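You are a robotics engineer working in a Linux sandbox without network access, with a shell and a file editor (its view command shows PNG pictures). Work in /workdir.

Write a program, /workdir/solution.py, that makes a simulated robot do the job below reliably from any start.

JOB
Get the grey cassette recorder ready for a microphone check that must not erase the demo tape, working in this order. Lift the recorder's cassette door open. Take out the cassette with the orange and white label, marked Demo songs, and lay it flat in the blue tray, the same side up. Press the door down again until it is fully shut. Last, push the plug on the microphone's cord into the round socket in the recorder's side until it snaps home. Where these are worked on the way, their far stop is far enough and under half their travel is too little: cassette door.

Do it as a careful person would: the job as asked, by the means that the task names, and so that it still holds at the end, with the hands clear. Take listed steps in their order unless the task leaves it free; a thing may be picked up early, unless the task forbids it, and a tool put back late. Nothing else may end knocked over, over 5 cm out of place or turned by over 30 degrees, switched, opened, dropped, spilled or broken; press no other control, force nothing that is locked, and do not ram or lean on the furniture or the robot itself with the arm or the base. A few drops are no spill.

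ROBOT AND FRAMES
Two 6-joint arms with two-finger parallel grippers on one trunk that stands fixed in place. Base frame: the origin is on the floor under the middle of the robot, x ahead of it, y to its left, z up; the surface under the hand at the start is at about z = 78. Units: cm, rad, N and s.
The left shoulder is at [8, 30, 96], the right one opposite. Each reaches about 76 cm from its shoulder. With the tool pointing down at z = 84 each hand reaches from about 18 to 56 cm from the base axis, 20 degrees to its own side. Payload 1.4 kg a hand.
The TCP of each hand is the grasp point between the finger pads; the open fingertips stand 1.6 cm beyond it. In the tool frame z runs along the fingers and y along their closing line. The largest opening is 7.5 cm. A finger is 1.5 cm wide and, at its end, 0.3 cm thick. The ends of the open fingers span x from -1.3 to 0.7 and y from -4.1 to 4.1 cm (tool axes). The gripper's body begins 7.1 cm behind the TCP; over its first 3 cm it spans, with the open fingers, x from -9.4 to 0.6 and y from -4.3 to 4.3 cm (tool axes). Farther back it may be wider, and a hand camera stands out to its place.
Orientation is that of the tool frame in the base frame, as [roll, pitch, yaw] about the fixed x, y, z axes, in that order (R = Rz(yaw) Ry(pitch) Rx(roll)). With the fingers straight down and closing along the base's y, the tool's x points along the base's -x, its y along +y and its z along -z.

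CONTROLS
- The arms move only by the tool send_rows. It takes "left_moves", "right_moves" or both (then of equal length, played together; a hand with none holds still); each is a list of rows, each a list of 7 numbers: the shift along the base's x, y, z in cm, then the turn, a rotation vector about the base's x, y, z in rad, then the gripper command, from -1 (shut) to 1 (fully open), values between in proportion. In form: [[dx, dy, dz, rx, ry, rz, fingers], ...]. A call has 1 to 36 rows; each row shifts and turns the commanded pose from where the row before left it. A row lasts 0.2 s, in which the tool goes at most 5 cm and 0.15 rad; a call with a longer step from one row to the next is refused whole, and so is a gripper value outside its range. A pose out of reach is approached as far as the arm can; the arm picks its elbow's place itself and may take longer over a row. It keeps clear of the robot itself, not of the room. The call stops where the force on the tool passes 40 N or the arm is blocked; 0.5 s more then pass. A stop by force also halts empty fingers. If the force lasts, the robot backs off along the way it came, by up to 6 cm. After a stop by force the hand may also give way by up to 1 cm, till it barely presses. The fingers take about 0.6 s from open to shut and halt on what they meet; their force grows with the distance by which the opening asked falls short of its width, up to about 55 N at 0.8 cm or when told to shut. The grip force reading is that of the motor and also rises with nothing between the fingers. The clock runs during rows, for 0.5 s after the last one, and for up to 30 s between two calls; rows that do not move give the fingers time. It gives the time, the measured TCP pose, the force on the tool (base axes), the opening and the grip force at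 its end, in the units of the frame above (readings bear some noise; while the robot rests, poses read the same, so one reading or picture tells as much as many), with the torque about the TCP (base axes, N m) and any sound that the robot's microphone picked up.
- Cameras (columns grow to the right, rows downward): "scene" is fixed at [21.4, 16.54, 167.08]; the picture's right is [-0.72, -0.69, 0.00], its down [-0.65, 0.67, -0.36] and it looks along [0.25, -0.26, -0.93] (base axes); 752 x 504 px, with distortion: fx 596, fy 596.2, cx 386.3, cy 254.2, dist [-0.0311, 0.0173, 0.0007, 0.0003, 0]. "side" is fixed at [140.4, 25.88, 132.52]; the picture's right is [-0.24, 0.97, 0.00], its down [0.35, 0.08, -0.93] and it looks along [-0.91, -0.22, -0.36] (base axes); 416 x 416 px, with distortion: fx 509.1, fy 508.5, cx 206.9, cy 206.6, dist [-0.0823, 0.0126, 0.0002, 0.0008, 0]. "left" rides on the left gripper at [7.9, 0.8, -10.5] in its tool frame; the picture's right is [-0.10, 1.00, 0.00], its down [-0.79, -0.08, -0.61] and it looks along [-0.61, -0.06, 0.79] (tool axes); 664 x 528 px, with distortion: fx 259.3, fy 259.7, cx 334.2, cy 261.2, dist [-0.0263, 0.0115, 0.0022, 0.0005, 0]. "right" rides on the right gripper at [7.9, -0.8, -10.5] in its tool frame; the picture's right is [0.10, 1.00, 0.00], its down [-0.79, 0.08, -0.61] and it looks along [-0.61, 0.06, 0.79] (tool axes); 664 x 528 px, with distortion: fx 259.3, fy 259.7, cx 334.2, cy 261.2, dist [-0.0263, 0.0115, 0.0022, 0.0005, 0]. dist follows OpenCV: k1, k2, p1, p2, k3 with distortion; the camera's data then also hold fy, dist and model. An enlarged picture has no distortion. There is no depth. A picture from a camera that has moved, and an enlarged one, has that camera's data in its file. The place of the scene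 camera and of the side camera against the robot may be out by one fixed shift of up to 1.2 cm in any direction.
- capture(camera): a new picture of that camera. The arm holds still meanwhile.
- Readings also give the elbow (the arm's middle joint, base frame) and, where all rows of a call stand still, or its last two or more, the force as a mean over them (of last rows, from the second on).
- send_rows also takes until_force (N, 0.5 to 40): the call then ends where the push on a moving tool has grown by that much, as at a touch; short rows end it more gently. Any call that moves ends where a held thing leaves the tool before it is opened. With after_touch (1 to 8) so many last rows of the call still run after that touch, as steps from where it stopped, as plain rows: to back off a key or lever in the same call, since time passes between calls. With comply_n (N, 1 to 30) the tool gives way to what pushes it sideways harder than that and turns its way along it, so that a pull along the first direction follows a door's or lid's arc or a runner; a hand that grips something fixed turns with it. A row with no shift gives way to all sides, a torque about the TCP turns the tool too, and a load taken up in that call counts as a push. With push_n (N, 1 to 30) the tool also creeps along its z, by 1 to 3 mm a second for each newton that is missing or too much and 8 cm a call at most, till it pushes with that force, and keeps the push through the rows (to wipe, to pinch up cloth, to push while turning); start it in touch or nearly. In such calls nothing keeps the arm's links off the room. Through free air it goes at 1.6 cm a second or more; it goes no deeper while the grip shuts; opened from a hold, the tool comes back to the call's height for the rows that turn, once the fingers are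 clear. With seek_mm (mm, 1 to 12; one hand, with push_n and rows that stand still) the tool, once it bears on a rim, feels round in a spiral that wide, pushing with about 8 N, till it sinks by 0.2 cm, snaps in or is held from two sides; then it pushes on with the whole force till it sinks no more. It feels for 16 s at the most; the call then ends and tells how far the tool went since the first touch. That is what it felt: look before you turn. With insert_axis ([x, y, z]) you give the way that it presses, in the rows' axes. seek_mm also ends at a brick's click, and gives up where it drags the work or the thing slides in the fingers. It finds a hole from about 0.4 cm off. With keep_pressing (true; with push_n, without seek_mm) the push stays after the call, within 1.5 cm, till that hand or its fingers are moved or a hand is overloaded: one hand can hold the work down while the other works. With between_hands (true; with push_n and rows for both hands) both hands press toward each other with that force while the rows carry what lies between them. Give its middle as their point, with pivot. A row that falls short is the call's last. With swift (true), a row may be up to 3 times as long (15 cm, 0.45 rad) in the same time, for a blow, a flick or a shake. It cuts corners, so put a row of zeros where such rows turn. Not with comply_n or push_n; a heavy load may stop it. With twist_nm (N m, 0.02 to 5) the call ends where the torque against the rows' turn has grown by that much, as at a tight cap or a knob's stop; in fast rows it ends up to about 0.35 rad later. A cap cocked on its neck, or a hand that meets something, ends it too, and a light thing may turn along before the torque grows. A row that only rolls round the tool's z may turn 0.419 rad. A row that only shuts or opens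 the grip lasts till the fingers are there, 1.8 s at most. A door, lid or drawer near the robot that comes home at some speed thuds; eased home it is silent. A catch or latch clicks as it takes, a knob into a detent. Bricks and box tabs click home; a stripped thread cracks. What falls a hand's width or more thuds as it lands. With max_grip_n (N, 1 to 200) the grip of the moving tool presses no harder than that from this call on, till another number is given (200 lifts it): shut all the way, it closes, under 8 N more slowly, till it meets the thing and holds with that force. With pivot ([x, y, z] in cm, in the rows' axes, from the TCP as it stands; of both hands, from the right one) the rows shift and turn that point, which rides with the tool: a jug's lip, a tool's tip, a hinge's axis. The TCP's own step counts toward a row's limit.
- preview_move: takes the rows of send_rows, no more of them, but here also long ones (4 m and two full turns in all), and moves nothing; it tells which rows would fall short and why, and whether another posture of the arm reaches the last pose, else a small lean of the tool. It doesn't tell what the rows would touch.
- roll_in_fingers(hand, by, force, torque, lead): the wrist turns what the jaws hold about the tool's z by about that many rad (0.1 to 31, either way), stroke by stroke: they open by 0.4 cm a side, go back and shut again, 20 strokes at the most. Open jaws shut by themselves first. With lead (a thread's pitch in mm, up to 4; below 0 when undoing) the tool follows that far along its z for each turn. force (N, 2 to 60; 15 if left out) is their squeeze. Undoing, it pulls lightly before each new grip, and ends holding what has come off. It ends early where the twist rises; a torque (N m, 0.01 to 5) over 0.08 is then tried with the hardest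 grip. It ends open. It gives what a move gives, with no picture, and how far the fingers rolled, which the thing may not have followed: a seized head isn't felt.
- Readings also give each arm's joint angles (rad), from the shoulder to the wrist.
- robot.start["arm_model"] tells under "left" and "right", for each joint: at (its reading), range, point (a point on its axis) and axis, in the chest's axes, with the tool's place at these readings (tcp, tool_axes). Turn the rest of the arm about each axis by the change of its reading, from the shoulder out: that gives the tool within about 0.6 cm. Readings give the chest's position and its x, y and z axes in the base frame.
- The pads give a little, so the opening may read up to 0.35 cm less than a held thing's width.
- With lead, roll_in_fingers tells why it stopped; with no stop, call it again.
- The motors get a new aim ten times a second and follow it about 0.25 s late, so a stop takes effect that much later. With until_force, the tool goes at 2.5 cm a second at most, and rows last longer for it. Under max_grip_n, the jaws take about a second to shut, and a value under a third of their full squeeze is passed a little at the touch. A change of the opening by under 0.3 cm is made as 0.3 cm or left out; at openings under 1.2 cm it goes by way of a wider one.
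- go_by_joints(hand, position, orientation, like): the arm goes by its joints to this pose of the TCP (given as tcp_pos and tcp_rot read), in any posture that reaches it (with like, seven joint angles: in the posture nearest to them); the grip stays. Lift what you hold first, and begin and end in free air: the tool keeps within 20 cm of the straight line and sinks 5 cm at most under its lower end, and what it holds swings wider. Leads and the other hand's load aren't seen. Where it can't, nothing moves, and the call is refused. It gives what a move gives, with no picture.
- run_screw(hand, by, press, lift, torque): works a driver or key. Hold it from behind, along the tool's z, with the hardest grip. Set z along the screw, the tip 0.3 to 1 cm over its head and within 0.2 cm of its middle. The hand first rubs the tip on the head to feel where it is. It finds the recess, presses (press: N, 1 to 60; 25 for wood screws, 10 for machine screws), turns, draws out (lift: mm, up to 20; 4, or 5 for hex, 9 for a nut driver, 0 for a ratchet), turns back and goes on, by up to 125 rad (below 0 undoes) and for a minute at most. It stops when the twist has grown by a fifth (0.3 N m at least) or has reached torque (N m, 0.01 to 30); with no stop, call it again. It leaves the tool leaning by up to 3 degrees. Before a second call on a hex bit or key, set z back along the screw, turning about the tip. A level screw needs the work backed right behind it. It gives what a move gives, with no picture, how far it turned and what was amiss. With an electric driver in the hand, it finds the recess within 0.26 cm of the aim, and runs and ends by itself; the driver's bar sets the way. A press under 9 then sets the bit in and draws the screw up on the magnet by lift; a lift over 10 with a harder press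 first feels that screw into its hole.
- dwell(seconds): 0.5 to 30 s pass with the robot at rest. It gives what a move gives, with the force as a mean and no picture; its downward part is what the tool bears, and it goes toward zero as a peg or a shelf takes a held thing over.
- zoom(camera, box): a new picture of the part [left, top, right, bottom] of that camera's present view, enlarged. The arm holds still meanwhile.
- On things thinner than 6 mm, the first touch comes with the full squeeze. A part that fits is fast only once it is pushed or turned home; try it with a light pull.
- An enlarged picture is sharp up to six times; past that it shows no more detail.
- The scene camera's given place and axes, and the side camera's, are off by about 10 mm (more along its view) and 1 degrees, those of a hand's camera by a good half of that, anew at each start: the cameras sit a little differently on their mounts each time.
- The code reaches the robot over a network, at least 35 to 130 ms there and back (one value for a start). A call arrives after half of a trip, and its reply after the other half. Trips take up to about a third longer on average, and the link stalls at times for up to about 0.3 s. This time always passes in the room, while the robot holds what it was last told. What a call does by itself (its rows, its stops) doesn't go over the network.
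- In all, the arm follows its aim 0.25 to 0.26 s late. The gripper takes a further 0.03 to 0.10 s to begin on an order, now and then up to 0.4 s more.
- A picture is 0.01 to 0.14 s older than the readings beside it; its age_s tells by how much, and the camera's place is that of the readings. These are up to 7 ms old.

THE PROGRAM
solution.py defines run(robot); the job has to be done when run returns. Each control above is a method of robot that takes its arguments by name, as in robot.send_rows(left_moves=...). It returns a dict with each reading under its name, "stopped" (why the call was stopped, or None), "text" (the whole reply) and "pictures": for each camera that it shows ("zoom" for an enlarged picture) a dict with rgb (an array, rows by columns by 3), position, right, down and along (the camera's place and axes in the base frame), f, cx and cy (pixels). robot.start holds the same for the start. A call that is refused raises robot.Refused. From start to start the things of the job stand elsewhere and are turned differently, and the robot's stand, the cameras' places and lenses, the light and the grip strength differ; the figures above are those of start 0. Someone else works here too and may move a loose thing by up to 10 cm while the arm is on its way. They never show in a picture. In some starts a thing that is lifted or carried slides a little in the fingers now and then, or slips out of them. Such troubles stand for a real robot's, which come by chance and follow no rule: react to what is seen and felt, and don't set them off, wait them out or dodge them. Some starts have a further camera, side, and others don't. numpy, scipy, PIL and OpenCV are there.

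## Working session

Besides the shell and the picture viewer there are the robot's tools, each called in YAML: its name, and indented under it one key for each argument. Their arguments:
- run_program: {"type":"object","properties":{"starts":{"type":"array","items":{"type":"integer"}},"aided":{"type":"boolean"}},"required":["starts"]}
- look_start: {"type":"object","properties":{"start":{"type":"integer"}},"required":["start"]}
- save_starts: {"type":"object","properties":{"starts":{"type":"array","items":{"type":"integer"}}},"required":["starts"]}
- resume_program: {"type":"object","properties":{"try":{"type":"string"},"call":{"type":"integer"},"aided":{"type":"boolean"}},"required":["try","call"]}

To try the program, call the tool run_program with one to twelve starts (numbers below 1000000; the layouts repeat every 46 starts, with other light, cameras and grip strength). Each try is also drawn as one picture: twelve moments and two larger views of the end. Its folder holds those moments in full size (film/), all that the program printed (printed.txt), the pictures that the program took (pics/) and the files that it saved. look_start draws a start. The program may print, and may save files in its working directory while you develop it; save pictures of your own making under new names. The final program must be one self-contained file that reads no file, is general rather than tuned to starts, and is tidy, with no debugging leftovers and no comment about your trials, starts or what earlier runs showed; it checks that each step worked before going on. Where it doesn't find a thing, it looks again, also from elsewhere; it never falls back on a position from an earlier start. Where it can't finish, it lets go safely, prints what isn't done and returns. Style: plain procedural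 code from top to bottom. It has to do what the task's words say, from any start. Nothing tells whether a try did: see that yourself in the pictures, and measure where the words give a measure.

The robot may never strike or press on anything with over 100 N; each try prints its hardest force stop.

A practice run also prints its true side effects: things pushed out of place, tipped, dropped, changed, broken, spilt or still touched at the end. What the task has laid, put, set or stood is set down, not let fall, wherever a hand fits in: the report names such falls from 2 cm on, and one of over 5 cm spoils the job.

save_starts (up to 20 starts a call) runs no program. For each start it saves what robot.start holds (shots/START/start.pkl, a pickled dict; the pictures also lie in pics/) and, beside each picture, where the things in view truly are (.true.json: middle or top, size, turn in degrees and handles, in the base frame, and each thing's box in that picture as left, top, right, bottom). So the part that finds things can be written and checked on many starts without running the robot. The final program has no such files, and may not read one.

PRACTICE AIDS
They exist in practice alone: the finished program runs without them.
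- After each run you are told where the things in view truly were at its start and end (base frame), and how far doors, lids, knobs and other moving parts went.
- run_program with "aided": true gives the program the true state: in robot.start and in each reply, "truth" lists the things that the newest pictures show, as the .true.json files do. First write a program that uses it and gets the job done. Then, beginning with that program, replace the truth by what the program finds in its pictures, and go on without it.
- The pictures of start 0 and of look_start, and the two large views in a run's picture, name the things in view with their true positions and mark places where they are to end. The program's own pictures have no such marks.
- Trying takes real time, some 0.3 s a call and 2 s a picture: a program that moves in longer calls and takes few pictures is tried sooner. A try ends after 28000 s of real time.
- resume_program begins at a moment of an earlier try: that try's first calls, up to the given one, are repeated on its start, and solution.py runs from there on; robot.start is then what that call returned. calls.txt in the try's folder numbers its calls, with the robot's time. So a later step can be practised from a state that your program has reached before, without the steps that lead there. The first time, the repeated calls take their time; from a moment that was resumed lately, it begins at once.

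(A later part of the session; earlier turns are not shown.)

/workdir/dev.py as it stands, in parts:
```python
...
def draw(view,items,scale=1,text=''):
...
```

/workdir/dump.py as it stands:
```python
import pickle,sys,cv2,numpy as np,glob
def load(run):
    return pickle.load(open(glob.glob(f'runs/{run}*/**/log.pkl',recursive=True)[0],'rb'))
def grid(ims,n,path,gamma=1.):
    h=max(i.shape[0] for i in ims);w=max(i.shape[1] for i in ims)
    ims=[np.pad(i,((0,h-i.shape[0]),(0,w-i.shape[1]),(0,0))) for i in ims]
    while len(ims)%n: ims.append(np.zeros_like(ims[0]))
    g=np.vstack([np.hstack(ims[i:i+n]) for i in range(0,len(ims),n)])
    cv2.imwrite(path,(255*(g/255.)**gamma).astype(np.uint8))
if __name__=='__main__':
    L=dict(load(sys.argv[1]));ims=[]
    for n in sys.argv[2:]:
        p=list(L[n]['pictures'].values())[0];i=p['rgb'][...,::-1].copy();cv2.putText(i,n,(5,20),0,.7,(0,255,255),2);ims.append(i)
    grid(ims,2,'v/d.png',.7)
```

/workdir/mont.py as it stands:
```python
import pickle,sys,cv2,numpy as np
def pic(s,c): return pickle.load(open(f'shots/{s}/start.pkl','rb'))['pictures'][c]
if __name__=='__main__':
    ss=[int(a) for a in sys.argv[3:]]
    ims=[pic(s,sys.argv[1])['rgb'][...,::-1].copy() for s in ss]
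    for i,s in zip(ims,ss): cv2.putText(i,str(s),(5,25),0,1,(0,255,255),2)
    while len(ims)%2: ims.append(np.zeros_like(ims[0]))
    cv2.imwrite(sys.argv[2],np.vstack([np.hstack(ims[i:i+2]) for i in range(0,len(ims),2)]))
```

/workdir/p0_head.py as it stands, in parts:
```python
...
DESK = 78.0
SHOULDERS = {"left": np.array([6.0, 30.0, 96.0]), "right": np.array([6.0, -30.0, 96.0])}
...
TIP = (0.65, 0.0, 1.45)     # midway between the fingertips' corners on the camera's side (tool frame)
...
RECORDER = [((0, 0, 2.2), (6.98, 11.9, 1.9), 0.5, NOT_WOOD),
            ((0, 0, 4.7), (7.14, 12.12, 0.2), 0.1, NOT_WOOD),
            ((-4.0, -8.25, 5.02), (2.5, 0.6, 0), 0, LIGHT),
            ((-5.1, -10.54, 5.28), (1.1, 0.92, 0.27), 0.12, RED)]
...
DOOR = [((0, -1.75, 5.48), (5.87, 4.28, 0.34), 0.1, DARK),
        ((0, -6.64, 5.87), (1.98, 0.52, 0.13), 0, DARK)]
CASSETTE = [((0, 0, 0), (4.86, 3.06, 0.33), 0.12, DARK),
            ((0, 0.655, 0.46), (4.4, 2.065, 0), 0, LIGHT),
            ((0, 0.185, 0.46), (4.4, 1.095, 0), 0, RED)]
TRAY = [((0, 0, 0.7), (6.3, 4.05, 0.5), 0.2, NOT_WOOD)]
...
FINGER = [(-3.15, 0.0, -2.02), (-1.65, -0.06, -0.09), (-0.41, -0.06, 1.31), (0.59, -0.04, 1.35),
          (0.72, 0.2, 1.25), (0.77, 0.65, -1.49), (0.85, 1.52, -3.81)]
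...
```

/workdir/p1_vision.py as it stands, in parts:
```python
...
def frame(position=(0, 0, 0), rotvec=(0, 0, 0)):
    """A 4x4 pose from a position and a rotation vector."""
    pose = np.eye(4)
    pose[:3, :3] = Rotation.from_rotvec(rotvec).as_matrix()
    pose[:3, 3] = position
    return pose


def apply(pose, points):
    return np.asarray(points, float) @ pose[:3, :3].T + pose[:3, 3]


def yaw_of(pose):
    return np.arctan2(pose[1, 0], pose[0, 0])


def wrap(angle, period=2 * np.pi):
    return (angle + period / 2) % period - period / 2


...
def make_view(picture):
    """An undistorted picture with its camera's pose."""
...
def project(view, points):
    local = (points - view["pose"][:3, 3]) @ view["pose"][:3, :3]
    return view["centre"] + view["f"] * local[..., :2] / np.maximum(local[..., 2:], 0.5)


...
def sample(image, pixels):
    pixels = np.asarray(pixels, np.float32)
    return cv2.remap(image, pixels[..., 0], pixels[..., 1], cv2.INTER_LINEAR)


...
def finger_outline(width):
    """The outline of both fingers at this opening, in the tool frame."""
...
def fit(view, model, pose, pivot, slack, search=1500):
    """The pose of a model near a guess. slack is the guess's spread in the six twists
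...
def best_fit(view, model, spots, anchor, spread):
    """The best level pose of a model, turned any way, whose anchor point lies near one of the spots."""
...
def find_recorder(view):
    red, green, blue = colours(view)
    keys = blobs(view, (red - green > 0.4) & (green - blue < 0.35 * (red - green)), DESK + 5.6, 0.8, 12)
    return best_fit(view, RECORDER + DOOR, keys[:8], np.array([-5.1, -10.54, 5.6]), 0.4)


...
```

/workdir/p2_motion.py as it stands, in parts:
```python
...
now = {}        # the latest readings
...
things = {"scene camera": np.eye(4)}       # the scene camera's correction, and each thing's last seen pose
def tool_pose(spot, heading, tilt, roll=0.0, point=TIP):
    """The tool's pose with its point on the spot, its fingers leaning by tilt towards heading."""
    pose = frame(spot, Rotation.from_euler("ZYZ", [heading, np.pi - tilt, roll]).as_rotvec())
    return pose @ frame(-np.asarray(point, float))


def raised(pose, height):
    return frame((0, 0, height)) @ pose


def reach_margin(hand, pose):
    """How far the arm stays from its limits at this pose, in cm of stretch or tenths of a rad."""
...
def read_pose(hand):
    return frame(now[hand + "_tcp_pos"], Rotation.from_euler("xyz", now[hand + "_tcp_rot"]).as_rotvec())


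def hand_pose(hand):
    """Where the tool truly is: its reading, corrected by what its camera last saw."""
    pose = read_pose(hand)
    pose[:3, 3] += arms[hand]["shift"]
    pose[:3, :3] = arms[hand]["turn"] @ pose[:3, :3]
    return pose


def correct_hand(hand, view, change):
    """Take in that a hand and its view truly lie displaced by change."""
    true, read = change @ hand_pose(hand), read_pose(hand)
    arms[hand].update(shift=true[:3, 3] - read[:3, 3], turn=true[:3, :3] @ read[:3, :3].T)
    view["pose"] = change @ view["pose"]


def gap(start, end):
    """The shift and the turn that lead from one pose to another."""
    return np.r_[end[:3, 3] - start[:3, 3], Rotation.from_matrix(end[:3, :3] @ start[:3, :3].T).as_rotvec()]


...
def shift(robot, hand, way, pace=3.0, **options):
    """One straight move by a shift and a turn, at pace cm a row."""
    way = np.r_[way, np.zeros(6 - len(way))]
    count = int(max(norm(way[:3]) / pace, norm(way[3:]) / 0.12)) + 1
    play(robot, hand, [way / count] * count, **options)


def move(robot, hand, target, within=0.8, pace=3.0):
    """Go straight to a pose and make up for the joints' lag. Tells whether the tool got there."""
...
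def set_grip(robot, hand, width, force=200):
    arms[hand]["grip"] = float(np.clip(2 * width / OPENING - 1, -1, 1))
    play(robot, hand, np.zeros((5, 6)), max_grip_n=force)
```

View /workdir/v/d.png

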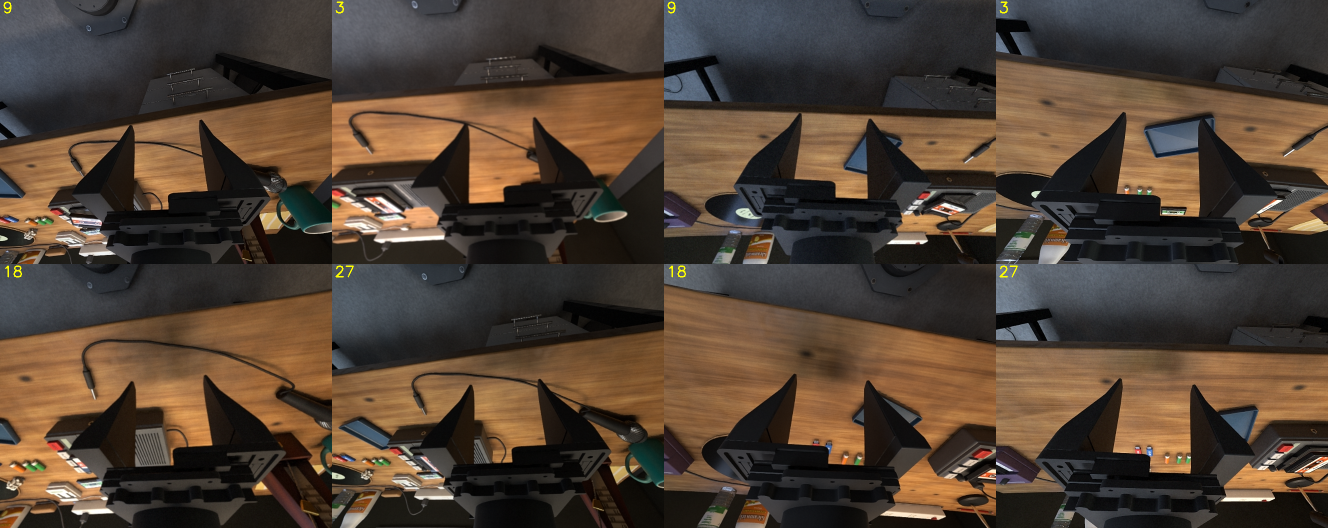

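```bash
cd /workdir && cat > p3_look.py <<'EOF'


# ---------------------------------------------------------------- looking

def hide_hand(view):
    """Mark what the camera's own gripper covers as not free."""
    hand = view["camera"]
    finger = np.array(FINGER + [(0.9, 2.6, -6.5), (-6.0, 0, -6.5), (0.9, 0, -6.5)]) + [0, now[hand + "_width"] / 2, 0]
    body = [(x, y, -6.5) for x in (1.0, -9.4) for y in (-6, 6)] + [(1.0, -6, -14), (1.0, 6, -14)]
    for corners in (finger, finger * [1, -1, 1], body):
        hull = cv2.convexHull(project(view, apply(hand_pose(hand), corners)).astype(np.int32))
        cv2.fillConvexPoly(view["free"], hull, 0)
        cv2.polylines(view["free"], [hull], True, 0, int(view["f"] / 50))


def take_view(robot, camera):
    view = make_view(robot.capture(camera=camera)["pictures"][camera])
    view["camera"] = camera
    if camera in arms:
        view["pose"] = hand_pose(camera) @ arms[camera]["mount"] @ inv(read_pose(camera)) @ view["pose"]
        hide_hand(view)
    else:
        view["pose"] = things["scene camera"] @ view["pose"]
    return view


def enlarged(robot, view, spot, radius):
    """A sharper view of what lies within radius of the spot."""
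    size = np.array(view["free"].shape[::-1])
    half = size / 2 * np.clip(2 * radius * view["f"] / norm(spot - view["pose"][:3, 3]) / size[1], 1 / 6, 0.95)
    middle = np.clip(project(view, spot), half + 1, size - half - 1)
    box = [int(value) for value in np.r_[middle - half, middle + half]]
    close = make_view(robot.zoom(camera=view["camera"], box=box)["pictures"]["zoom"])
    close.update(camera=view["camera"], pose=view["pose"])
    if view["camera"] in arms:
        hide_hand(close)
    return close


def calibrate_camera(robot, hand):
    """Find how the hand's camera sits against its open fingers."""
    for nudge in ((0, 0, 0), (4, 0, 3), (0, -np.sign(SHOULDERS[hand][1]) * 6, 0), (-6, 0, 0)):
        shift(robot, hand, nudge)
        tool = hand_pose(hand)
        view = enlarged(robot, take_view(robot, hand), apply(tool, (0, 0, -1)), 5.0)
        view["free"][3:-3, 3:-3] = 1
        fingers = finger_outline(now[hand + "_width"])
        seen, support = fit(view, lambda *_: fingers, tool, view["pose"], (0.35, 0.35, 0.65, 0.008, 0.008, 0.008))
        note("fingers", view, seen, support)
        if support > 0.65:
            arms[hand]["mount"] = inv(seen) @ tool @ arms[hand]["mount"]
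            return
    raise Unfinished(f"the {hand} camera doesn't make out its fingers")


def levelled(pose, z):
    return frame((pose[0, 3], pose[1, 3], z), (0, 0, yaw_of(pose)))


def survey_recorder(robot):
    """Find the recorder from above, and with it the scene camera's true height and tilt."""
    view = take_view(robot, "scene")
    pose, support = find_recorder(view)
    if support < 0.3:
        return False
    view = enlarged(robot, view, apply(pose, (0, 0, 5)), 16)
    pose, support = fit(view, RECORDER + DOOR, pose, pose, (0.6, 0.6, 0.7, 0.012, 0.012, 0.06))
    note("recorder", view, pose, support)
    things["recorder"] = levelled(pose, DESK)
    things["scene camera"] = things["recorder"] @ inv(pose) @ things["scene camera"]
    return support > 0.35


def look(robot, hand, model=RECORDER + DOOR, doubt=1.0):
    """A view from the hand's camera, which also tells from the recorder where the hand truly is."""
    view = take_view(robot, hand)
    slack = doubt * np.array([1.0, 1.0, 1.0, 0.04, 0.04, 0.04])
    seen, support = fit(view, model, things["recorder"], frame(hand_pose(hand)[:3, 3]), slack)
    note("look", view, seen, support, gap(seen, things["recorder"]))
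    view["placed"] = support > 0.35
    if view["placed"]:
        correct_hand(hand, view, things["recorder"] @ inv(seen))
    return view
EOF
cat > dbg.py <<'EOF'


import pickle
LOG = []
def note(tag, view=None, pose=None, support=None, *more):
    entry = dict(tag=tag, pose=pose, support=support, more=more, now={k: v for k, v in now.items() if k != "pictures"},
                 arms=pickle.loads(pickle.dumps(arms)), things=pickle.loads(pickle.dumps(things)))
    if view is not None:
        entry["view"] = {k: (v.astype(np.uint8) if k == "image" else v) for k, v in view.items() if isinstance(k, str) and k != "linear"}
    LOG.append(entry)
    with open("log.pkl", "ab") as file:
        pickle.dump(entry, file)
EOF
cat >> p0_head.py <<'EOF'


class Unfinished(Exception):
    """The job can't be carried on."""

EOF
cat > build.sh <<'EOF'
#!/bin/bash
cd /workdir; cat p0_head.py p1_vision.py p2_motion.py p3_look.py dbg.py "$@" > solution.py; python3 -m pyflakes solution.py 2>/dev/null; python3 -c "import ast;ast.parse(open('solution.py').read())"
EOF
chmod +x build.sh
cat > e4.py <<'EOF'

def snap(robot,cam,spot,r,tag):
    if cam not in robot.start['pictures']: return
    v=take_view(robot,cam);note(tag,enlarged(robot,v,np.array(spot,float),r))
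def run(robot):
    now.update(robot.start)
    for h in arms: calibrate_camera(robot,h)
    survey_recorder(robot)
    rec=things['recorder'];h='left'
    c=apply(rec,(0,-2,6.45))
    move(robot,h,tool_pose(c+[-8,5,9],-.4,radians(30)))
    v=look(robot,h)
    C,q=best_fit(v,CASSETTE,[c],np.zeros(3),1.8);note('cassette',v,C,q)
    C=levelled(C,84.45)
    hd=wrap(yaw_of(C),np.pi);d=np.array([np.cos(hd),np.sin(hd),0])
    def grasp(C): return tool_pose(C[:3,3]-2.5*d+[0,0,-.35],wrap(yaw_of(C),np.pi),radians(35))
    for height in (6,3):
        ok=move(robot,h,raised(grasp(C),height),.4)
        v=look(robot,h,doubt=.4)
        C,q=fit(v,CASSETTE,C,C,(.4,.4,.1,.005,.005,.04));note('cassette',v,C,q,ok)
        C=levelled(C,84.45)
    G=grasp(C)
    for height in (2,1.2,.5,0):
        ok=move(robot,h,raised(G,height),.15,1);note('down',None,hand_pose(h),ok,gap(hand_pose(h),raised(G,height)))
    v=take_view(robot,h);note('bottom',enlarged(robot,v,G[:3,3],6))
    snap(robot,'side',c,12,'side');snap(robot,'scene',c,10,'scene')
    for i in range(6):
        shift(robot,h,(0,0,-.25));note('press',None,hand_pose(h),None,gap(G,hand_pose(h)))
    shift(robot,h,(0,0,1));note('back',None,hand_pose(h),None,gap(G,hand_pose(h)))
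    set_grip(robot,h,0,25);note('gripped')
    shift(robot,h,(0,0,5),1);note('lifted',take_view(robot,h))
    snap(robot,'side',c,14,'side')
    move(robot,'right',tool_pose([45,-20,90],radians(90),0))
    snap(robot,'side',[45,-24,98],14,'side');snap(robot,'scene',[45,-24,98],14,'scene')
EOF
./build.sh e4.py
cat > lg.py <<'EOF'
from dev import *
def entries(run):
    f=open(sorted(glob.glob(f'runs/{run}*/**/log.pkl',recursive=True))[0],'rb');L=[]
    while True:
        try: e=pickle.load(f)
        except EOFError: return L
        if 'view' in e: e['view']['image']=e['view']['image'].astype(np.float32)
        L.append(e)
def fm(x):
    if isinstance(x,np.ndarray) and x.shape==(6,): return f'{x[:3]} {np.degrees(x[3:]).round(1)}'
    if isinstance(x,np.ndarray) and x.shape==(4,4): return f'{x[:3,3]} y{np.degrees(yaw_of(x)):.1f}'
    if isinstance(x,(float,np.floating)): return f'{x:.2f}'
    return str(x)
def line(i,e):
    n=e['now'];h=e.get('view',{}).get('camera','')
    fs=' '.join(f"{k[0]}:{n[k+'_width']:.2f}{n[k+'_contact_force']}" for k in('left','right') if '-f' in sys.argv)
    return f"{i} t{n['t']} {e['tag']} {h} "+' '.join(fm(x) for x in (e['pose'],e['support'],*e['more']) if x is not None)+f" {fs} {n.get('stopped') or ''}"
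def picture(i,e):
    v=e['view'];t=e['tag'].split()[0];P=e['pose'];it=[]
    M={'cassette':CASSETTE,'tray':TRAY,'plug':plug_outline,'look':RECORDER+DOOR,'recorder':RECORDER+DOOR,'door':DOOR}
    if P is not None and '-n' not in sys.argv:
        if t in M: it=[(M[t],P,(0,255,0))]
        if t=='fingers': it=[(lambda *_:finger_outline(e['now'][v['camera']+'_width']),P,(0,255,0))]
    if '-n' in sys.argv: v['free'][:]=1
    return draw(v,it,text=f"{i} {e['tag']}")
if __name__=='__main__':
    L=entries(sys.argv[1]);a=[x for x in sys.argv[2:] if x[0]!='-']
    if not a or ':' in a[0]:
        lo,hi=[int(x) if x else None for x in (a[0] if a else ':').split(':')]
        for i,e in list(enumerate(L))[lo:hi]: print(line(i,e))
    else: grid([picture(int(i),L[int(i)]) for i in a],2,'v/d.png')
EOF
```

```text
(no output)
```

run_program:
  starts: [0]

```text
start 0: the program ran to its end; ended at 38 s after 49 calls; force stops 0; side effects: tape is still touched; picture: runs/006_start0/film.png
truly, at the start (base frame, cm): cassette door middle [54.0, 7.6, 83.8], turned to -0.0 degrees (shut 0.0, open 100.0); cassette tape middle [54.0, 8.0, 84.5], turned 0.0 degrees; blue battery tray middle [52.9, -19.1, 78.7], turned 98.0 degrees; microphone plug middle [37.2, 10.1, 78.6], turned -100.0 degrees; recorder microphone socket middle [46.5, 7.0, 80.4], turned -90.0 degrees; microphone cord middle [35.6, 29.4, 79.0]; recorder mains cord middle [60.9, 24.1, 81.5]; usb stick middle [60.6, -32.5, 78.4], turned 90.0 degrees; usb stick middle [60.6, -36.0, 78.4], turned 90.0 degrees; cassette recorder middle [54.0, 10.0, 80.5], turned 0.0 degrees; rechargeable battery middle [64.0, -27.0, 78.7], turned -180.0 degrees; tempo weight middle [60.4, 46.7, 92.2], slid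 to 4.0 (shut 0.0, open 8.5); rechargeable battery middle [64.0, -23.0, 78.7], turned -180.0 degrees; metronome catch middle [58.4, 48.4, 81.5], slid to 1.59 (shut 0.0, open 1.6); microphone middle [48.6, 52.8, 79.9], turned 145.0 degrees; rechargeable battery middle [64.0, -20.0, 78.7], turned -180.0 degrees
truly, at the end (base frame, cm): cassette door middle [54.0, 7.6, 83.8], turned to -0.0 degrees (shut 0.0, open 100.0); cassette tape middle [53.5, 8.2, 86.9], turned 0.0 degrees; blue battery tray middle [52.9, -19.1, 78.7], turned 98.0 degrees; microphone plug middle [37.2, 10.1, 78.6], turned -100.0 degrees; recorder microphone socket middle [46.5, 7.0, 80.4], turned -90.0 degrees; cassette recorder middle [54.0, 10.0, 80.5], turned 0.0 degrees; recorder play button middle [52.3, -0.6, 83.2], slid to -0.0 (shut 0.0, open 0.3); recorder record button middle [48.9, -0.6, 83.2], slid to -0.0 (shut 0.0, open 0.3); recorder rewind button middle [55.7, -0.6, 83.2], slid to -0.0 (shut 0.0, open 0.3); recorder volume knob middle [59.2, 2.0, 83.7], turned to 135.0 degrees (shut 0.0, open 270.0); recorder stop button middle [59.1, -0.6, 83.2], slid to -0.0 (shut 0.0, open 0.3); recorder mains cord middle [60.9, 24.1, 81.5]; rechargeable battery middle [64.0, -20.0, 78.7], turned -180.0 degrees; rechargeable battery middle [64.0, -23.0, 78.7], turned -180.0 degrees; rechargeable battery middle [64.0, -27.0, 78.7], turned -180.0 degrees; recorder mains plug middle [70.0, 20.0, 79.4], turned -180.0 degrees
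truly, parts that move: cassette door turns from 0 (shut) to 100 (open) degrees: -0 at the start, -0 to -0 on the way, -0 at the end; tempo weight slides from 0 (shut) to 85 (open) mm: 40 at the start, 40 to 40 on the way, 40 at the end; metronome catch slides from 0 (shut) to 16 (open) mm: 15.9 at the start, 15.9 to 15.9 on the way, 15.9 at the end; recorder record button slides from 0 (shut) to 3 (open) mm: -0 at the start, -0 to -0 on the way, -0 at the end; recorder play button slides from 0 (shut) to 3 (open) mm: -0 at the start, -0 to -0 on the way, -0 at the end; recorder volume knob turns from 0 (shut) to 270 (open) degrees: 135 at the start, 135 to 135 on the way, 135 at the end; recorder rewind button slides from 0 (shut) to 3 (open) mm: -0 at the start, -0 to -0 on the way, -0 at the end; recorder stop button slides from 0 (shut) to 3 (open) mm: -0 at the start, -0 to -0 on the way, -0 at the end
```

```bash
cd /workdir && python3 lg.py 006 -f; python3 lg.py 006 13 14 15 25 26 27 -n
```

```text
0 t0.8 fingers left [38.48 29.68 89.78] y179.8 0.72 l:7.51[-0.3, 0.2, -0.1] r:7.51[0.9, -0.1, 0.3] 
1 t2.2 fingers right [ 40.17 -29.83  88.15] y179.9 0.85 l:7.51[-0.5, -0.2, 0.5] r:7.51[-0.5, -0.1, 0.7] 
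2 t2.2 recorder scene [56.06 10.13 79.59] y1.0 0.68 l:7.51[-0.5, -0.2, 0.5] r:7.51[-0.5, -0.1, 0.7] 
3 t8.0 look left [53.52  9.93 77.87] y2.6 0.61 [2.54 0.21 0.13] [ 1.3 -1.9 -1.6] l:7.51[-5.1, 2.5, -3.2] r:7.51[0.5, -0.8, -0.2] 
4 t8.0 cassette left [56.08  8.15 84.48] y0.9 0.82 l:7.51[-5.1, 2.5, -3.2] r:7.51[0.5, -0.8, -0.2] 
5 t11.3 look left [56.25  9.91 78.01] y0.9 0.66 [-0.19  0.22 -0.01] [0.5 0.5 0.1] l:7.51[-4.0, 2.5, 0.4] r:7.51[-0.7, 0.4, -0.4] 
6 t11.3 cassette left [56.09  8.13 84.47] y0.9 0.83 True l:7.51[-4.0, 2.5, 0.4] r:7.51[-0.7, 0.4, -0.4] 
7 t13.3 look left [56.04 10.1  77.96] y1.0 0.65 [0.02 0.04 0.04] [-0.1  0.1 -0. ] l:7.51[0.1, -0.1, 2.7] r:7.51[-0.2, -0.4, 0.7] 
8 t13.3 cassette left [56.1   8.14 84.46] y0.9 0.82 True l:7.51[0.1, -0.1, 2.7] r:7.51[-0.2, -0.4, 0.7] 
9 t15.2 down  [53.22  8.1  87.62] y-179.2 True [ 0.09 -0.01  0.04] [-0.2 -0.3  0. ] l:7.51[0.5, -0.5, 1.8] r:7.51[-0.7, -0.5, -0.8] 
10 t20.8 down  [53.24  8.11 86.78] y-179.1 True [ 0.07 -0.02  0.08] [-0.  -0.1  0. ] l:7.51[4.6, -3.5, 1.1] r:7.51[0.4, -0.1, -0.9] 
11 t22.4 down  [53.39  8.08 86.24] y-178.9 True [-0.08  0.01 -0.08] [ 0.2  0.3 -0.1] l:7.51[-0.1, -0.6, 1.1] r:7.51[-0.4, -0.2, 0.3] 
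12 t23.2 down  [53.26  8.11 85.67] y-178.9 True [ 0.05 -0.02 -0.01] [ 0.1  0.2 -0.1] l:7.51[0.3, -0.7, 2.2] r:7.51[-0.4, 0.1, 0.1] 
13 t23.2 bottom left  l:7.51[0.3, -0.7, 2.2] r:7.51[-0.4, 0.1, 0.1] 
14 t23.2 side side  l:7.51[0.3, -0.7, 2.2] r:7.51[-0.4, 0.1, 0.1] 
15 t23.2 scene scene  l:7.51[0.3, -0.7, 2.2] r:7.51[-0.4, 0.1, 0.1] 
16 t24.6 press  [53.3   8.16 85.57] y-178.9 [-0.01  0.07 -0.09] [-0.1 -0.3  0.1] l:7.51[-0.8, 0.4, 3.5] r:7.51[0.0, 0.1, 0.9] 
17 t25.4 press  [53.31  8.18 85.55] y-178.9 [ 0.    0.09 -0.11] [-0.1 -0.3  0.1] l:7.51[-1.7, 0.6, 3.9] r:7.51[0.5, 0.0, -0.4] 
18 t26.2 press  [53.3   8.15 85.54] y-178.9 [-0.01  0.06 -0.12] [-0.  -0.4  0.1] l:7.51[-0.7, -0.2, 4.9] r:7.51[0.4, 0.2, 0.2] 
19 t27.0 press  [53.29  8.12 85.52] y-178.9 [-0.02  0.03 -0.14] [-0.  -0.4  0.1] l:7.51[-1.0, -0.5, 7.5] r:7.51[0.5, -0.1, -0.3] 
20 t27.8 press  [53.3   8.12 85.52] y-178.9 [-0.01  0.03 -0.14] [-0.  -0.5  0.1] l:7.51[0.0, -0.7, 8.0] r:7.51[0.6, -0.3, 0.6] 
21 t28.6 press  [53.3   8.13 85.51] y-178.9 [-0.01  0.04 -0.15] [-0.  -0.5  0.1] l:7.51[0.0, -0.1, 8.8] r:7.51[-0.1, -0.7, 0.0] 
22 t29.4 back  [53.3   8.16 85.57] y-178.9 [-0.01  0.07 -0.09] [-0.  -0.5  0.1] l:7.51[-0.2, -0.4, 5.0] r:7.51[0.3, -0.3, 0.7] 
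23 t31.8 gripped   l:6.28[-3.4, 2.3, 3.1] r:7.51[0.4, 0.2, 1.0] 
24 t33.6 lifted left  l:6.28[0.7, -0.6, -3.9] r:7.51[0.3, 0.3, 0.1] 
25 t33.6 side side  l:6.28[0.7, -0.6, -3.9] r:7.51[0.3, 0.3, 0.1] 
26 t37.3 side side  l:6.28[-0.3, -0.4, -2.5] r:7.51[-6.1, -1.3, -1.3] 
27 t37.3 scene scene  l:6.28[-0.3, -0.4, -2.5] r:7.51[-6.1, -1.3, -1.3] 
```

View /workdir/v/d.png

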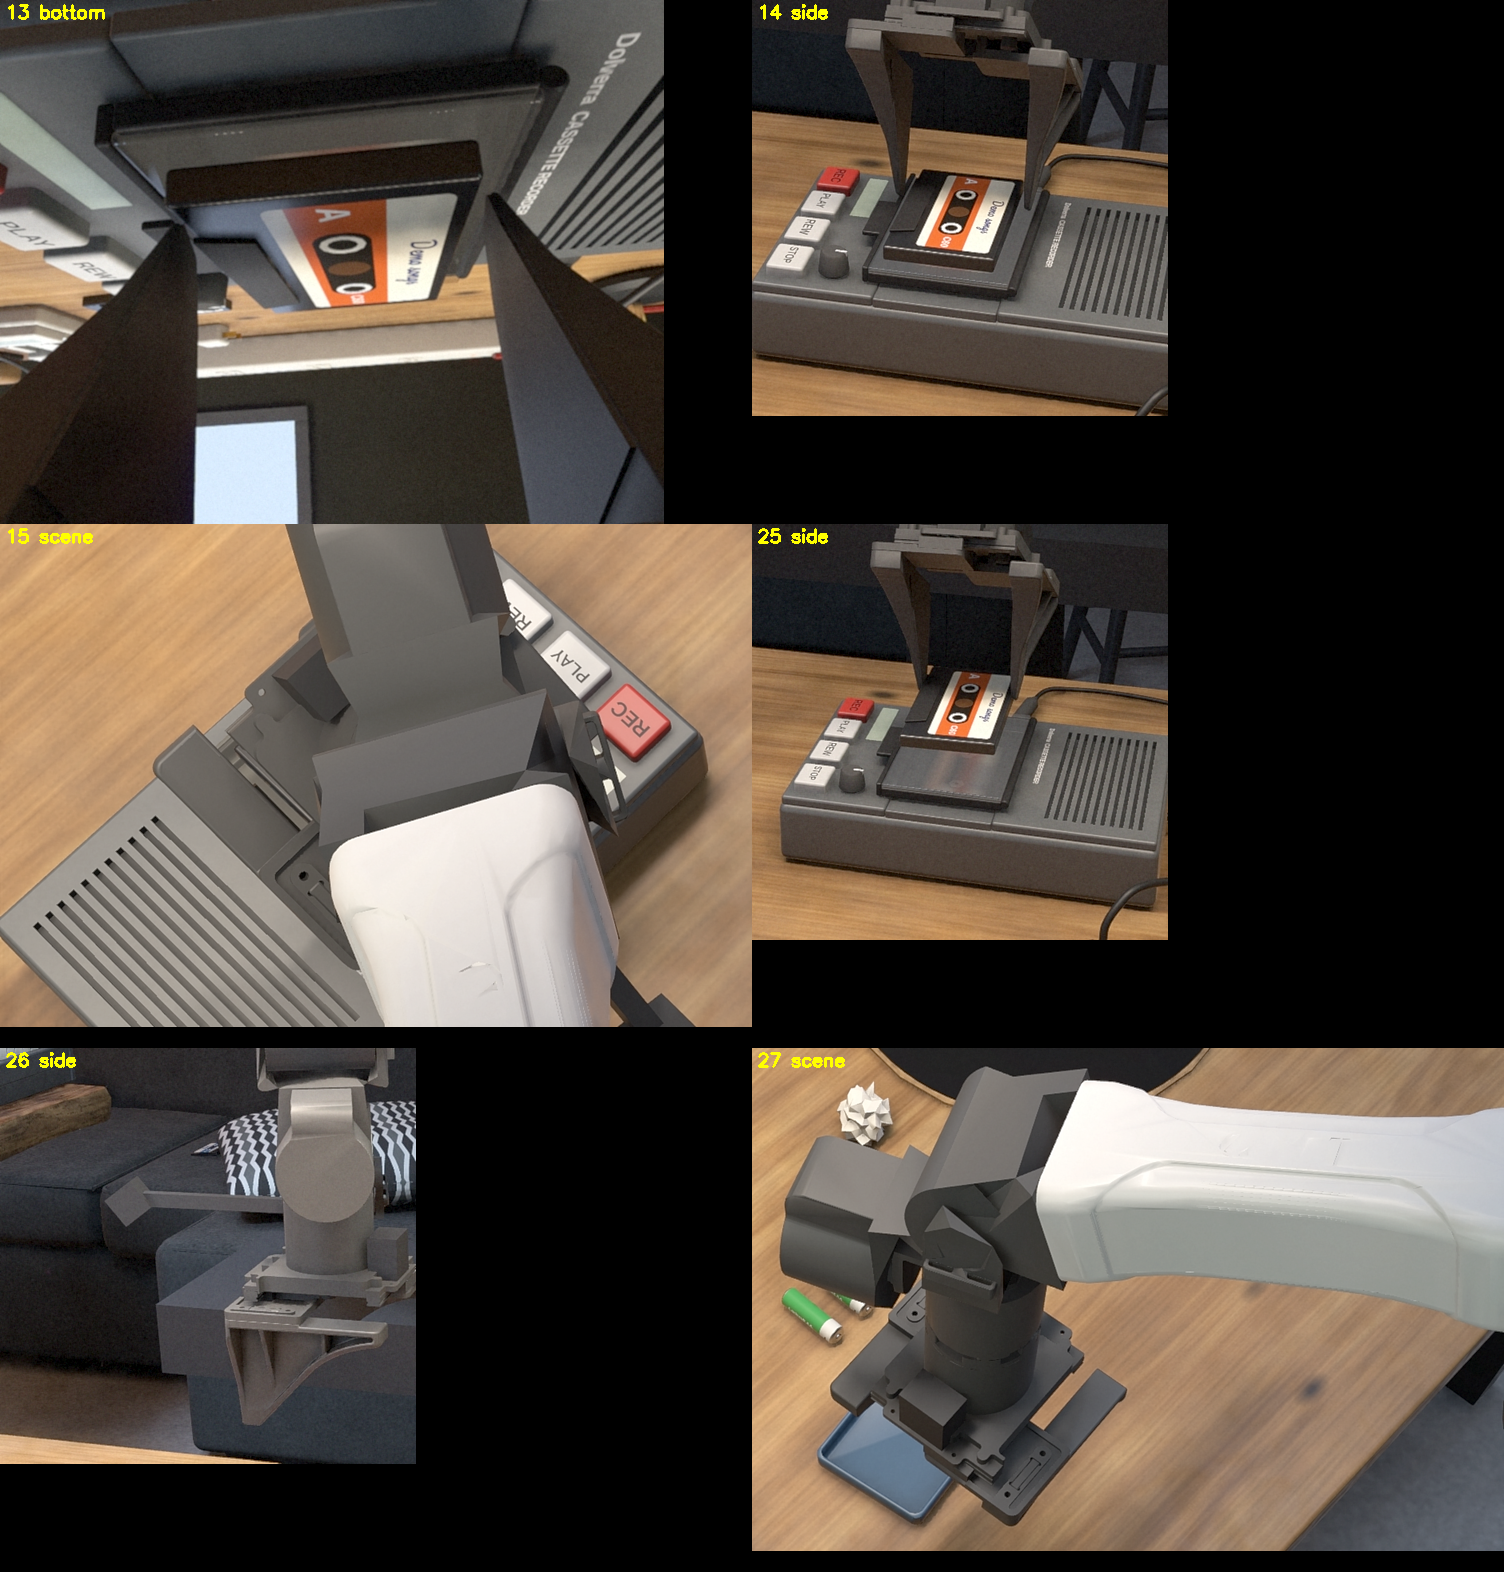

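```bash
cd /workdir && python3 -c "
from lg import *
L=entries('006');e=L[26];v=e['view'];T=tcp(e['now'],'right')
def hit(u,y):
    r=v['pose'][:3,:3]@np.r_[(np.array(u)-v['centre'])/v['f'],1];o=apply(inv(T),v['pose'][:3,3]);r=T[:3,:3].T@r
    return o+r*(y-o[1])/r[1]
for n,u,y in [('tip',(243,374),3.75),('tip',(262,374),3.75),('boxL',(104,149),2),('boxB',(126,178),2),('boxR',(150,153),2),('boxT',(129,129),-2),('rail',(226,262),4.3),('end',(386,285),4)]:
    print(n,hit(u,y),hit(u,-y))
print(T)
im=draw(L[25]['view'],[]);cv2.imwrite('v/d.png',np.hstack([cv2.resize(im[120:330,60:330],None,fx=2.5,fy=2.5),cv2.resize(draw(v,[])[100:310,80:350],None,fx=2.5,fy=2.5)]))
"
```

```text
tip [5.28 3.75 7.13] [ 1.42 -3.75  3.71]
tip [3.79 3.75 6.97] [ 0.04 -3.75  3.56]
boxL [13.59  2.   -9.41] [ 11.15  -2.   -10.59]
boxB [12.12  2.   -7.46] [ 9.74 -2.   -8.71]
boxR [10.11  2.   -9.37] [  7.81  -2.   -10.55]
boxT [  9.18  -2.   -12.07] [ 11.53   2.   -10.96]
rail [ 6.24  4.3  -1.12] [ 1.75 -4.3  -4.31]
end [-5.9   4.   -0.62] [-9.11 -4.   -3.63]
[[ -0.01  -1.     0.01  44.89]
 [ -1.     0.01   0.   -19.44]
 [ -0.    -0.01  -1.    91.77]
 [  0.     0.     0.     1.  ]]
```

View /workdir/v/d.png

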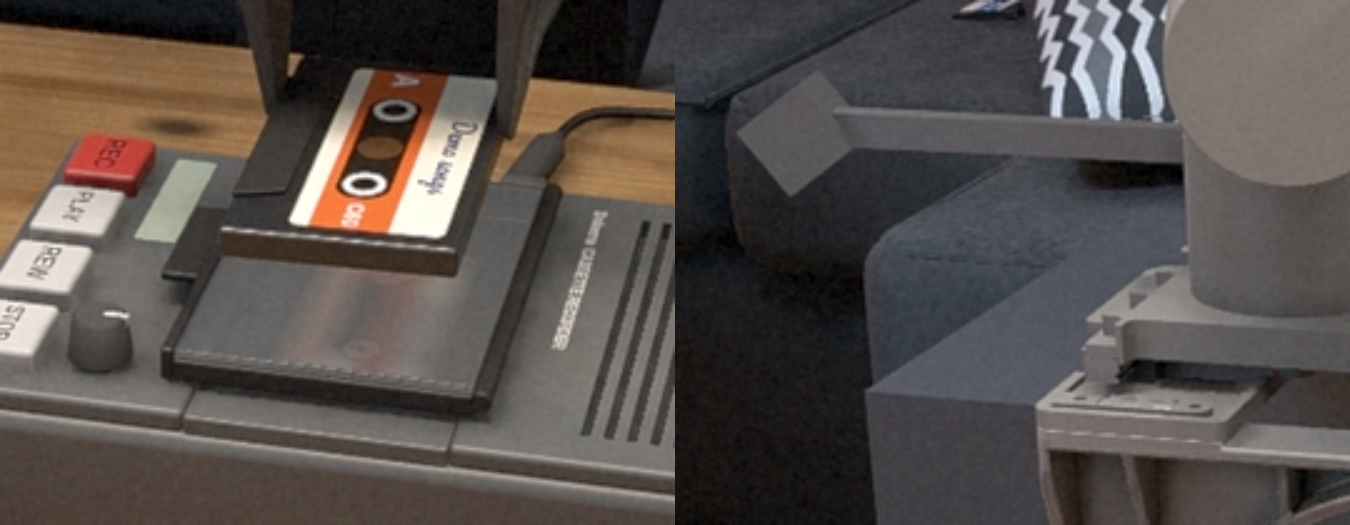

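```bash
cd /workdir
cat > t5.py <<'EOF'
from dev import *
for rec in [(54,10),(59,15),(64,10),(69,5),(64,0)]:
  for tilt in (50,55,60):
    o=''
    for hd in range(10,71,10):
        m=[]
        for a in radians([0,30,60,100]):
            tip=np.array([rec[0],rec[1]+2.4-8.6*np.cos(a),83.4+8.6*np.sin(a)])
            m.append(reach_margin('right',tool_pose(tip,radians(hd),radians(tilt),np.pi/2,(.65,-1.5,1.45))))
        o+=f' | {hd}: {m[0]:4.1f} {min(m):4.1f}'
    print(rec,tilt,o)
EOF
python3 t5.py
cat > t6.py <<'EOF'
from dev import *
from mont import pic
ims=[]
for s in range(36):
    T={t['name']:t for t in truth(s)};v=make_view(pic(s,'scene'))
    xs,ys=np.meshgrid(np.arange(25,75,.25),np.arange(-35,30,.25),indexing='ij')
    px=project(v,np.stack([xs,ys,0*xs+DESK],-1))
    im=sample(v['image'],px)+8
    grey=im.mean(2);warm=cv2.GaussianBlur((im[...,0]-im[...,2])/grey,(0,0),1)
    level=np.median(warm[warm>.25])
    wood=(warm>.45*level)&(grey>.5*cv2.morphologyEx(grey,cv2.MORPH_CLOSE,np.ones((9,9))))
    room=cv2.distanceTransform(cv2.erode(wood.astype(np.uint8),np.ones((41,33)),borderValue=0),cv2.DIST_L2,3)*.25
    o=im[...,::-1].clip(0,255).astype(np.uint8);o[~wood]//=3;o[room>0,1]=255;o[room>1.5,0]=255
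    o=o[::-1,::-1].copy();cv2.putText(o,str(s),(3,15),0,.6,(0,255,255),2);ims.append(o)
grid(ims,6,'v/d.png')
EOF
python3 t6.py
```

```text
(54, 10) 50  | 10:  1.7  0.5 | 20:  3.3  2.2 | 30:  4.8  3.7 | 40:  6.2  5.1 | 50:  7.7  3.9 | 60:  8.2  2.1 | 70:  5.6 -0.2
(54, 10) 55  | 10:  2.0  0.8 | 20:  3.4  2.4 | 30:  4.8  3.8 | 40:  6.1  5.0 | 50:  7.4  5.7 | 60:  8.9  3.8 | 70:  6.9  1.5
(54, 10) 60  | 10:  2.2  1.2 | 20:  3.6  2.6 | 30:  4.8  3.9 | 40:  5.9  5.0 | 50:  7.1  6.2 | 60:  8.5  5.5 | 70:  8.1  3.0
(59, 15) 50  | 10:  1.6 -1.7 | 20:  3.1 -1.0 | 30:  4.5 -1.0 | 40:  5.5 -1.6 | 50:  3.9 -2.8 | 60:  1.7 -4.6 | 70: -0.8 -6.8
(59, 15) 55  | 10:  1.8 -0.0 | 20:  3.3  0.8 | 30:  4.6  0.8 | 40:  5.8  0.2 | 50:  5.4 -1.0 | 60:  3.2 -2.9 | 70:  0.5 -5.2
(59, 15) 60  | 10:  2.1  1.2 | 20:  3.4  2.4 | 30:  4.6  2.5 | 40:  5.7  1.9 | 50:  6.7  0.6 | 60:  4.5 -1.3 | 70:  1.7 -3.7
(64, 10) 50  | 10:  2.5 -1.8 | 20:  4.0 -1.5 | 30:  4.5 -1.9 | 40:  3.1 -2.8 | 50:  1.2 -4.3 | 60: -1.2 -6.4 | 70: -4.0 -8.8
(64, 10) 55  | 10:  2.7 -0.1 | 20:  4.0  0.3 | 30:  5.3 -0.1 | 40:  4.7 -1.0 | 50:  2.7 -2.6 | 60:  0.2 -4.7 | 70: -2.7 -7.3
(64, 10) 60  | 10:  2.9  1.5 | 20:  4.1  1.9 | 30:  5.2  1.6 | 40:  6.1  0.6 | 50:  4.0 -1.0 | 60:  1.5 -3.1 | 70: -1.5 -5.8
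(69, 5) 50  | 10:  3.3 -2.8 | 20:  2.9 -2.9 | 30:  1.7 -3.6 | 40:  0.0 -4.8 | 50: -2.2 -6.6 | 60: -4.8 -8.9 | 70: -7.8 -11.6
(69, 5) 55  | 10:  3.5 -1.1 | 20:  4.4 -1.1 | 30:  3.3 -1.8 | 40:  1.5 -3.1 | 50: -0.7 -4.9 | 60: -3.4 -7.3 | 70: -6.6 -10.1
(69, 5) 60  | 10:  3.6  0.5 | 20:  4.7  0.6 | 30:  4.7 -0.1 | 40:  2.9 -1.4 | 50:  0.6 -3.4 | 60: -2.2 -5.8 | 70: -5.5 -8.7
(64, 0) 50  | 10:  3.7  2.5 | 20:  5.1  3.7 | 30:  6.5  2.9 | 40:  6.0  1.5 | 50:  3.7 -0.4 | 60:  0.9 -2.7 | 70: -2.2 -5.5
(64, 0) 55  | 10:  3.8  2.7 | 20:  5.1  4.0 | 30:  6.4  4.7 | 40:  7.5  3.3 | 50:  5.1  1.3 | 60:  2.2 -1.1 | 70: -1.1 -4.1
(64, 0) 60  | 10:  3.9  2.9 | 20:  5.1  4.1 | 30:  6.2  5.2 | 40:  7.4  5.0 | 50:  6.4  2.9 | 60:  3.4  0.4 | 70: -0.1 -2.7
```

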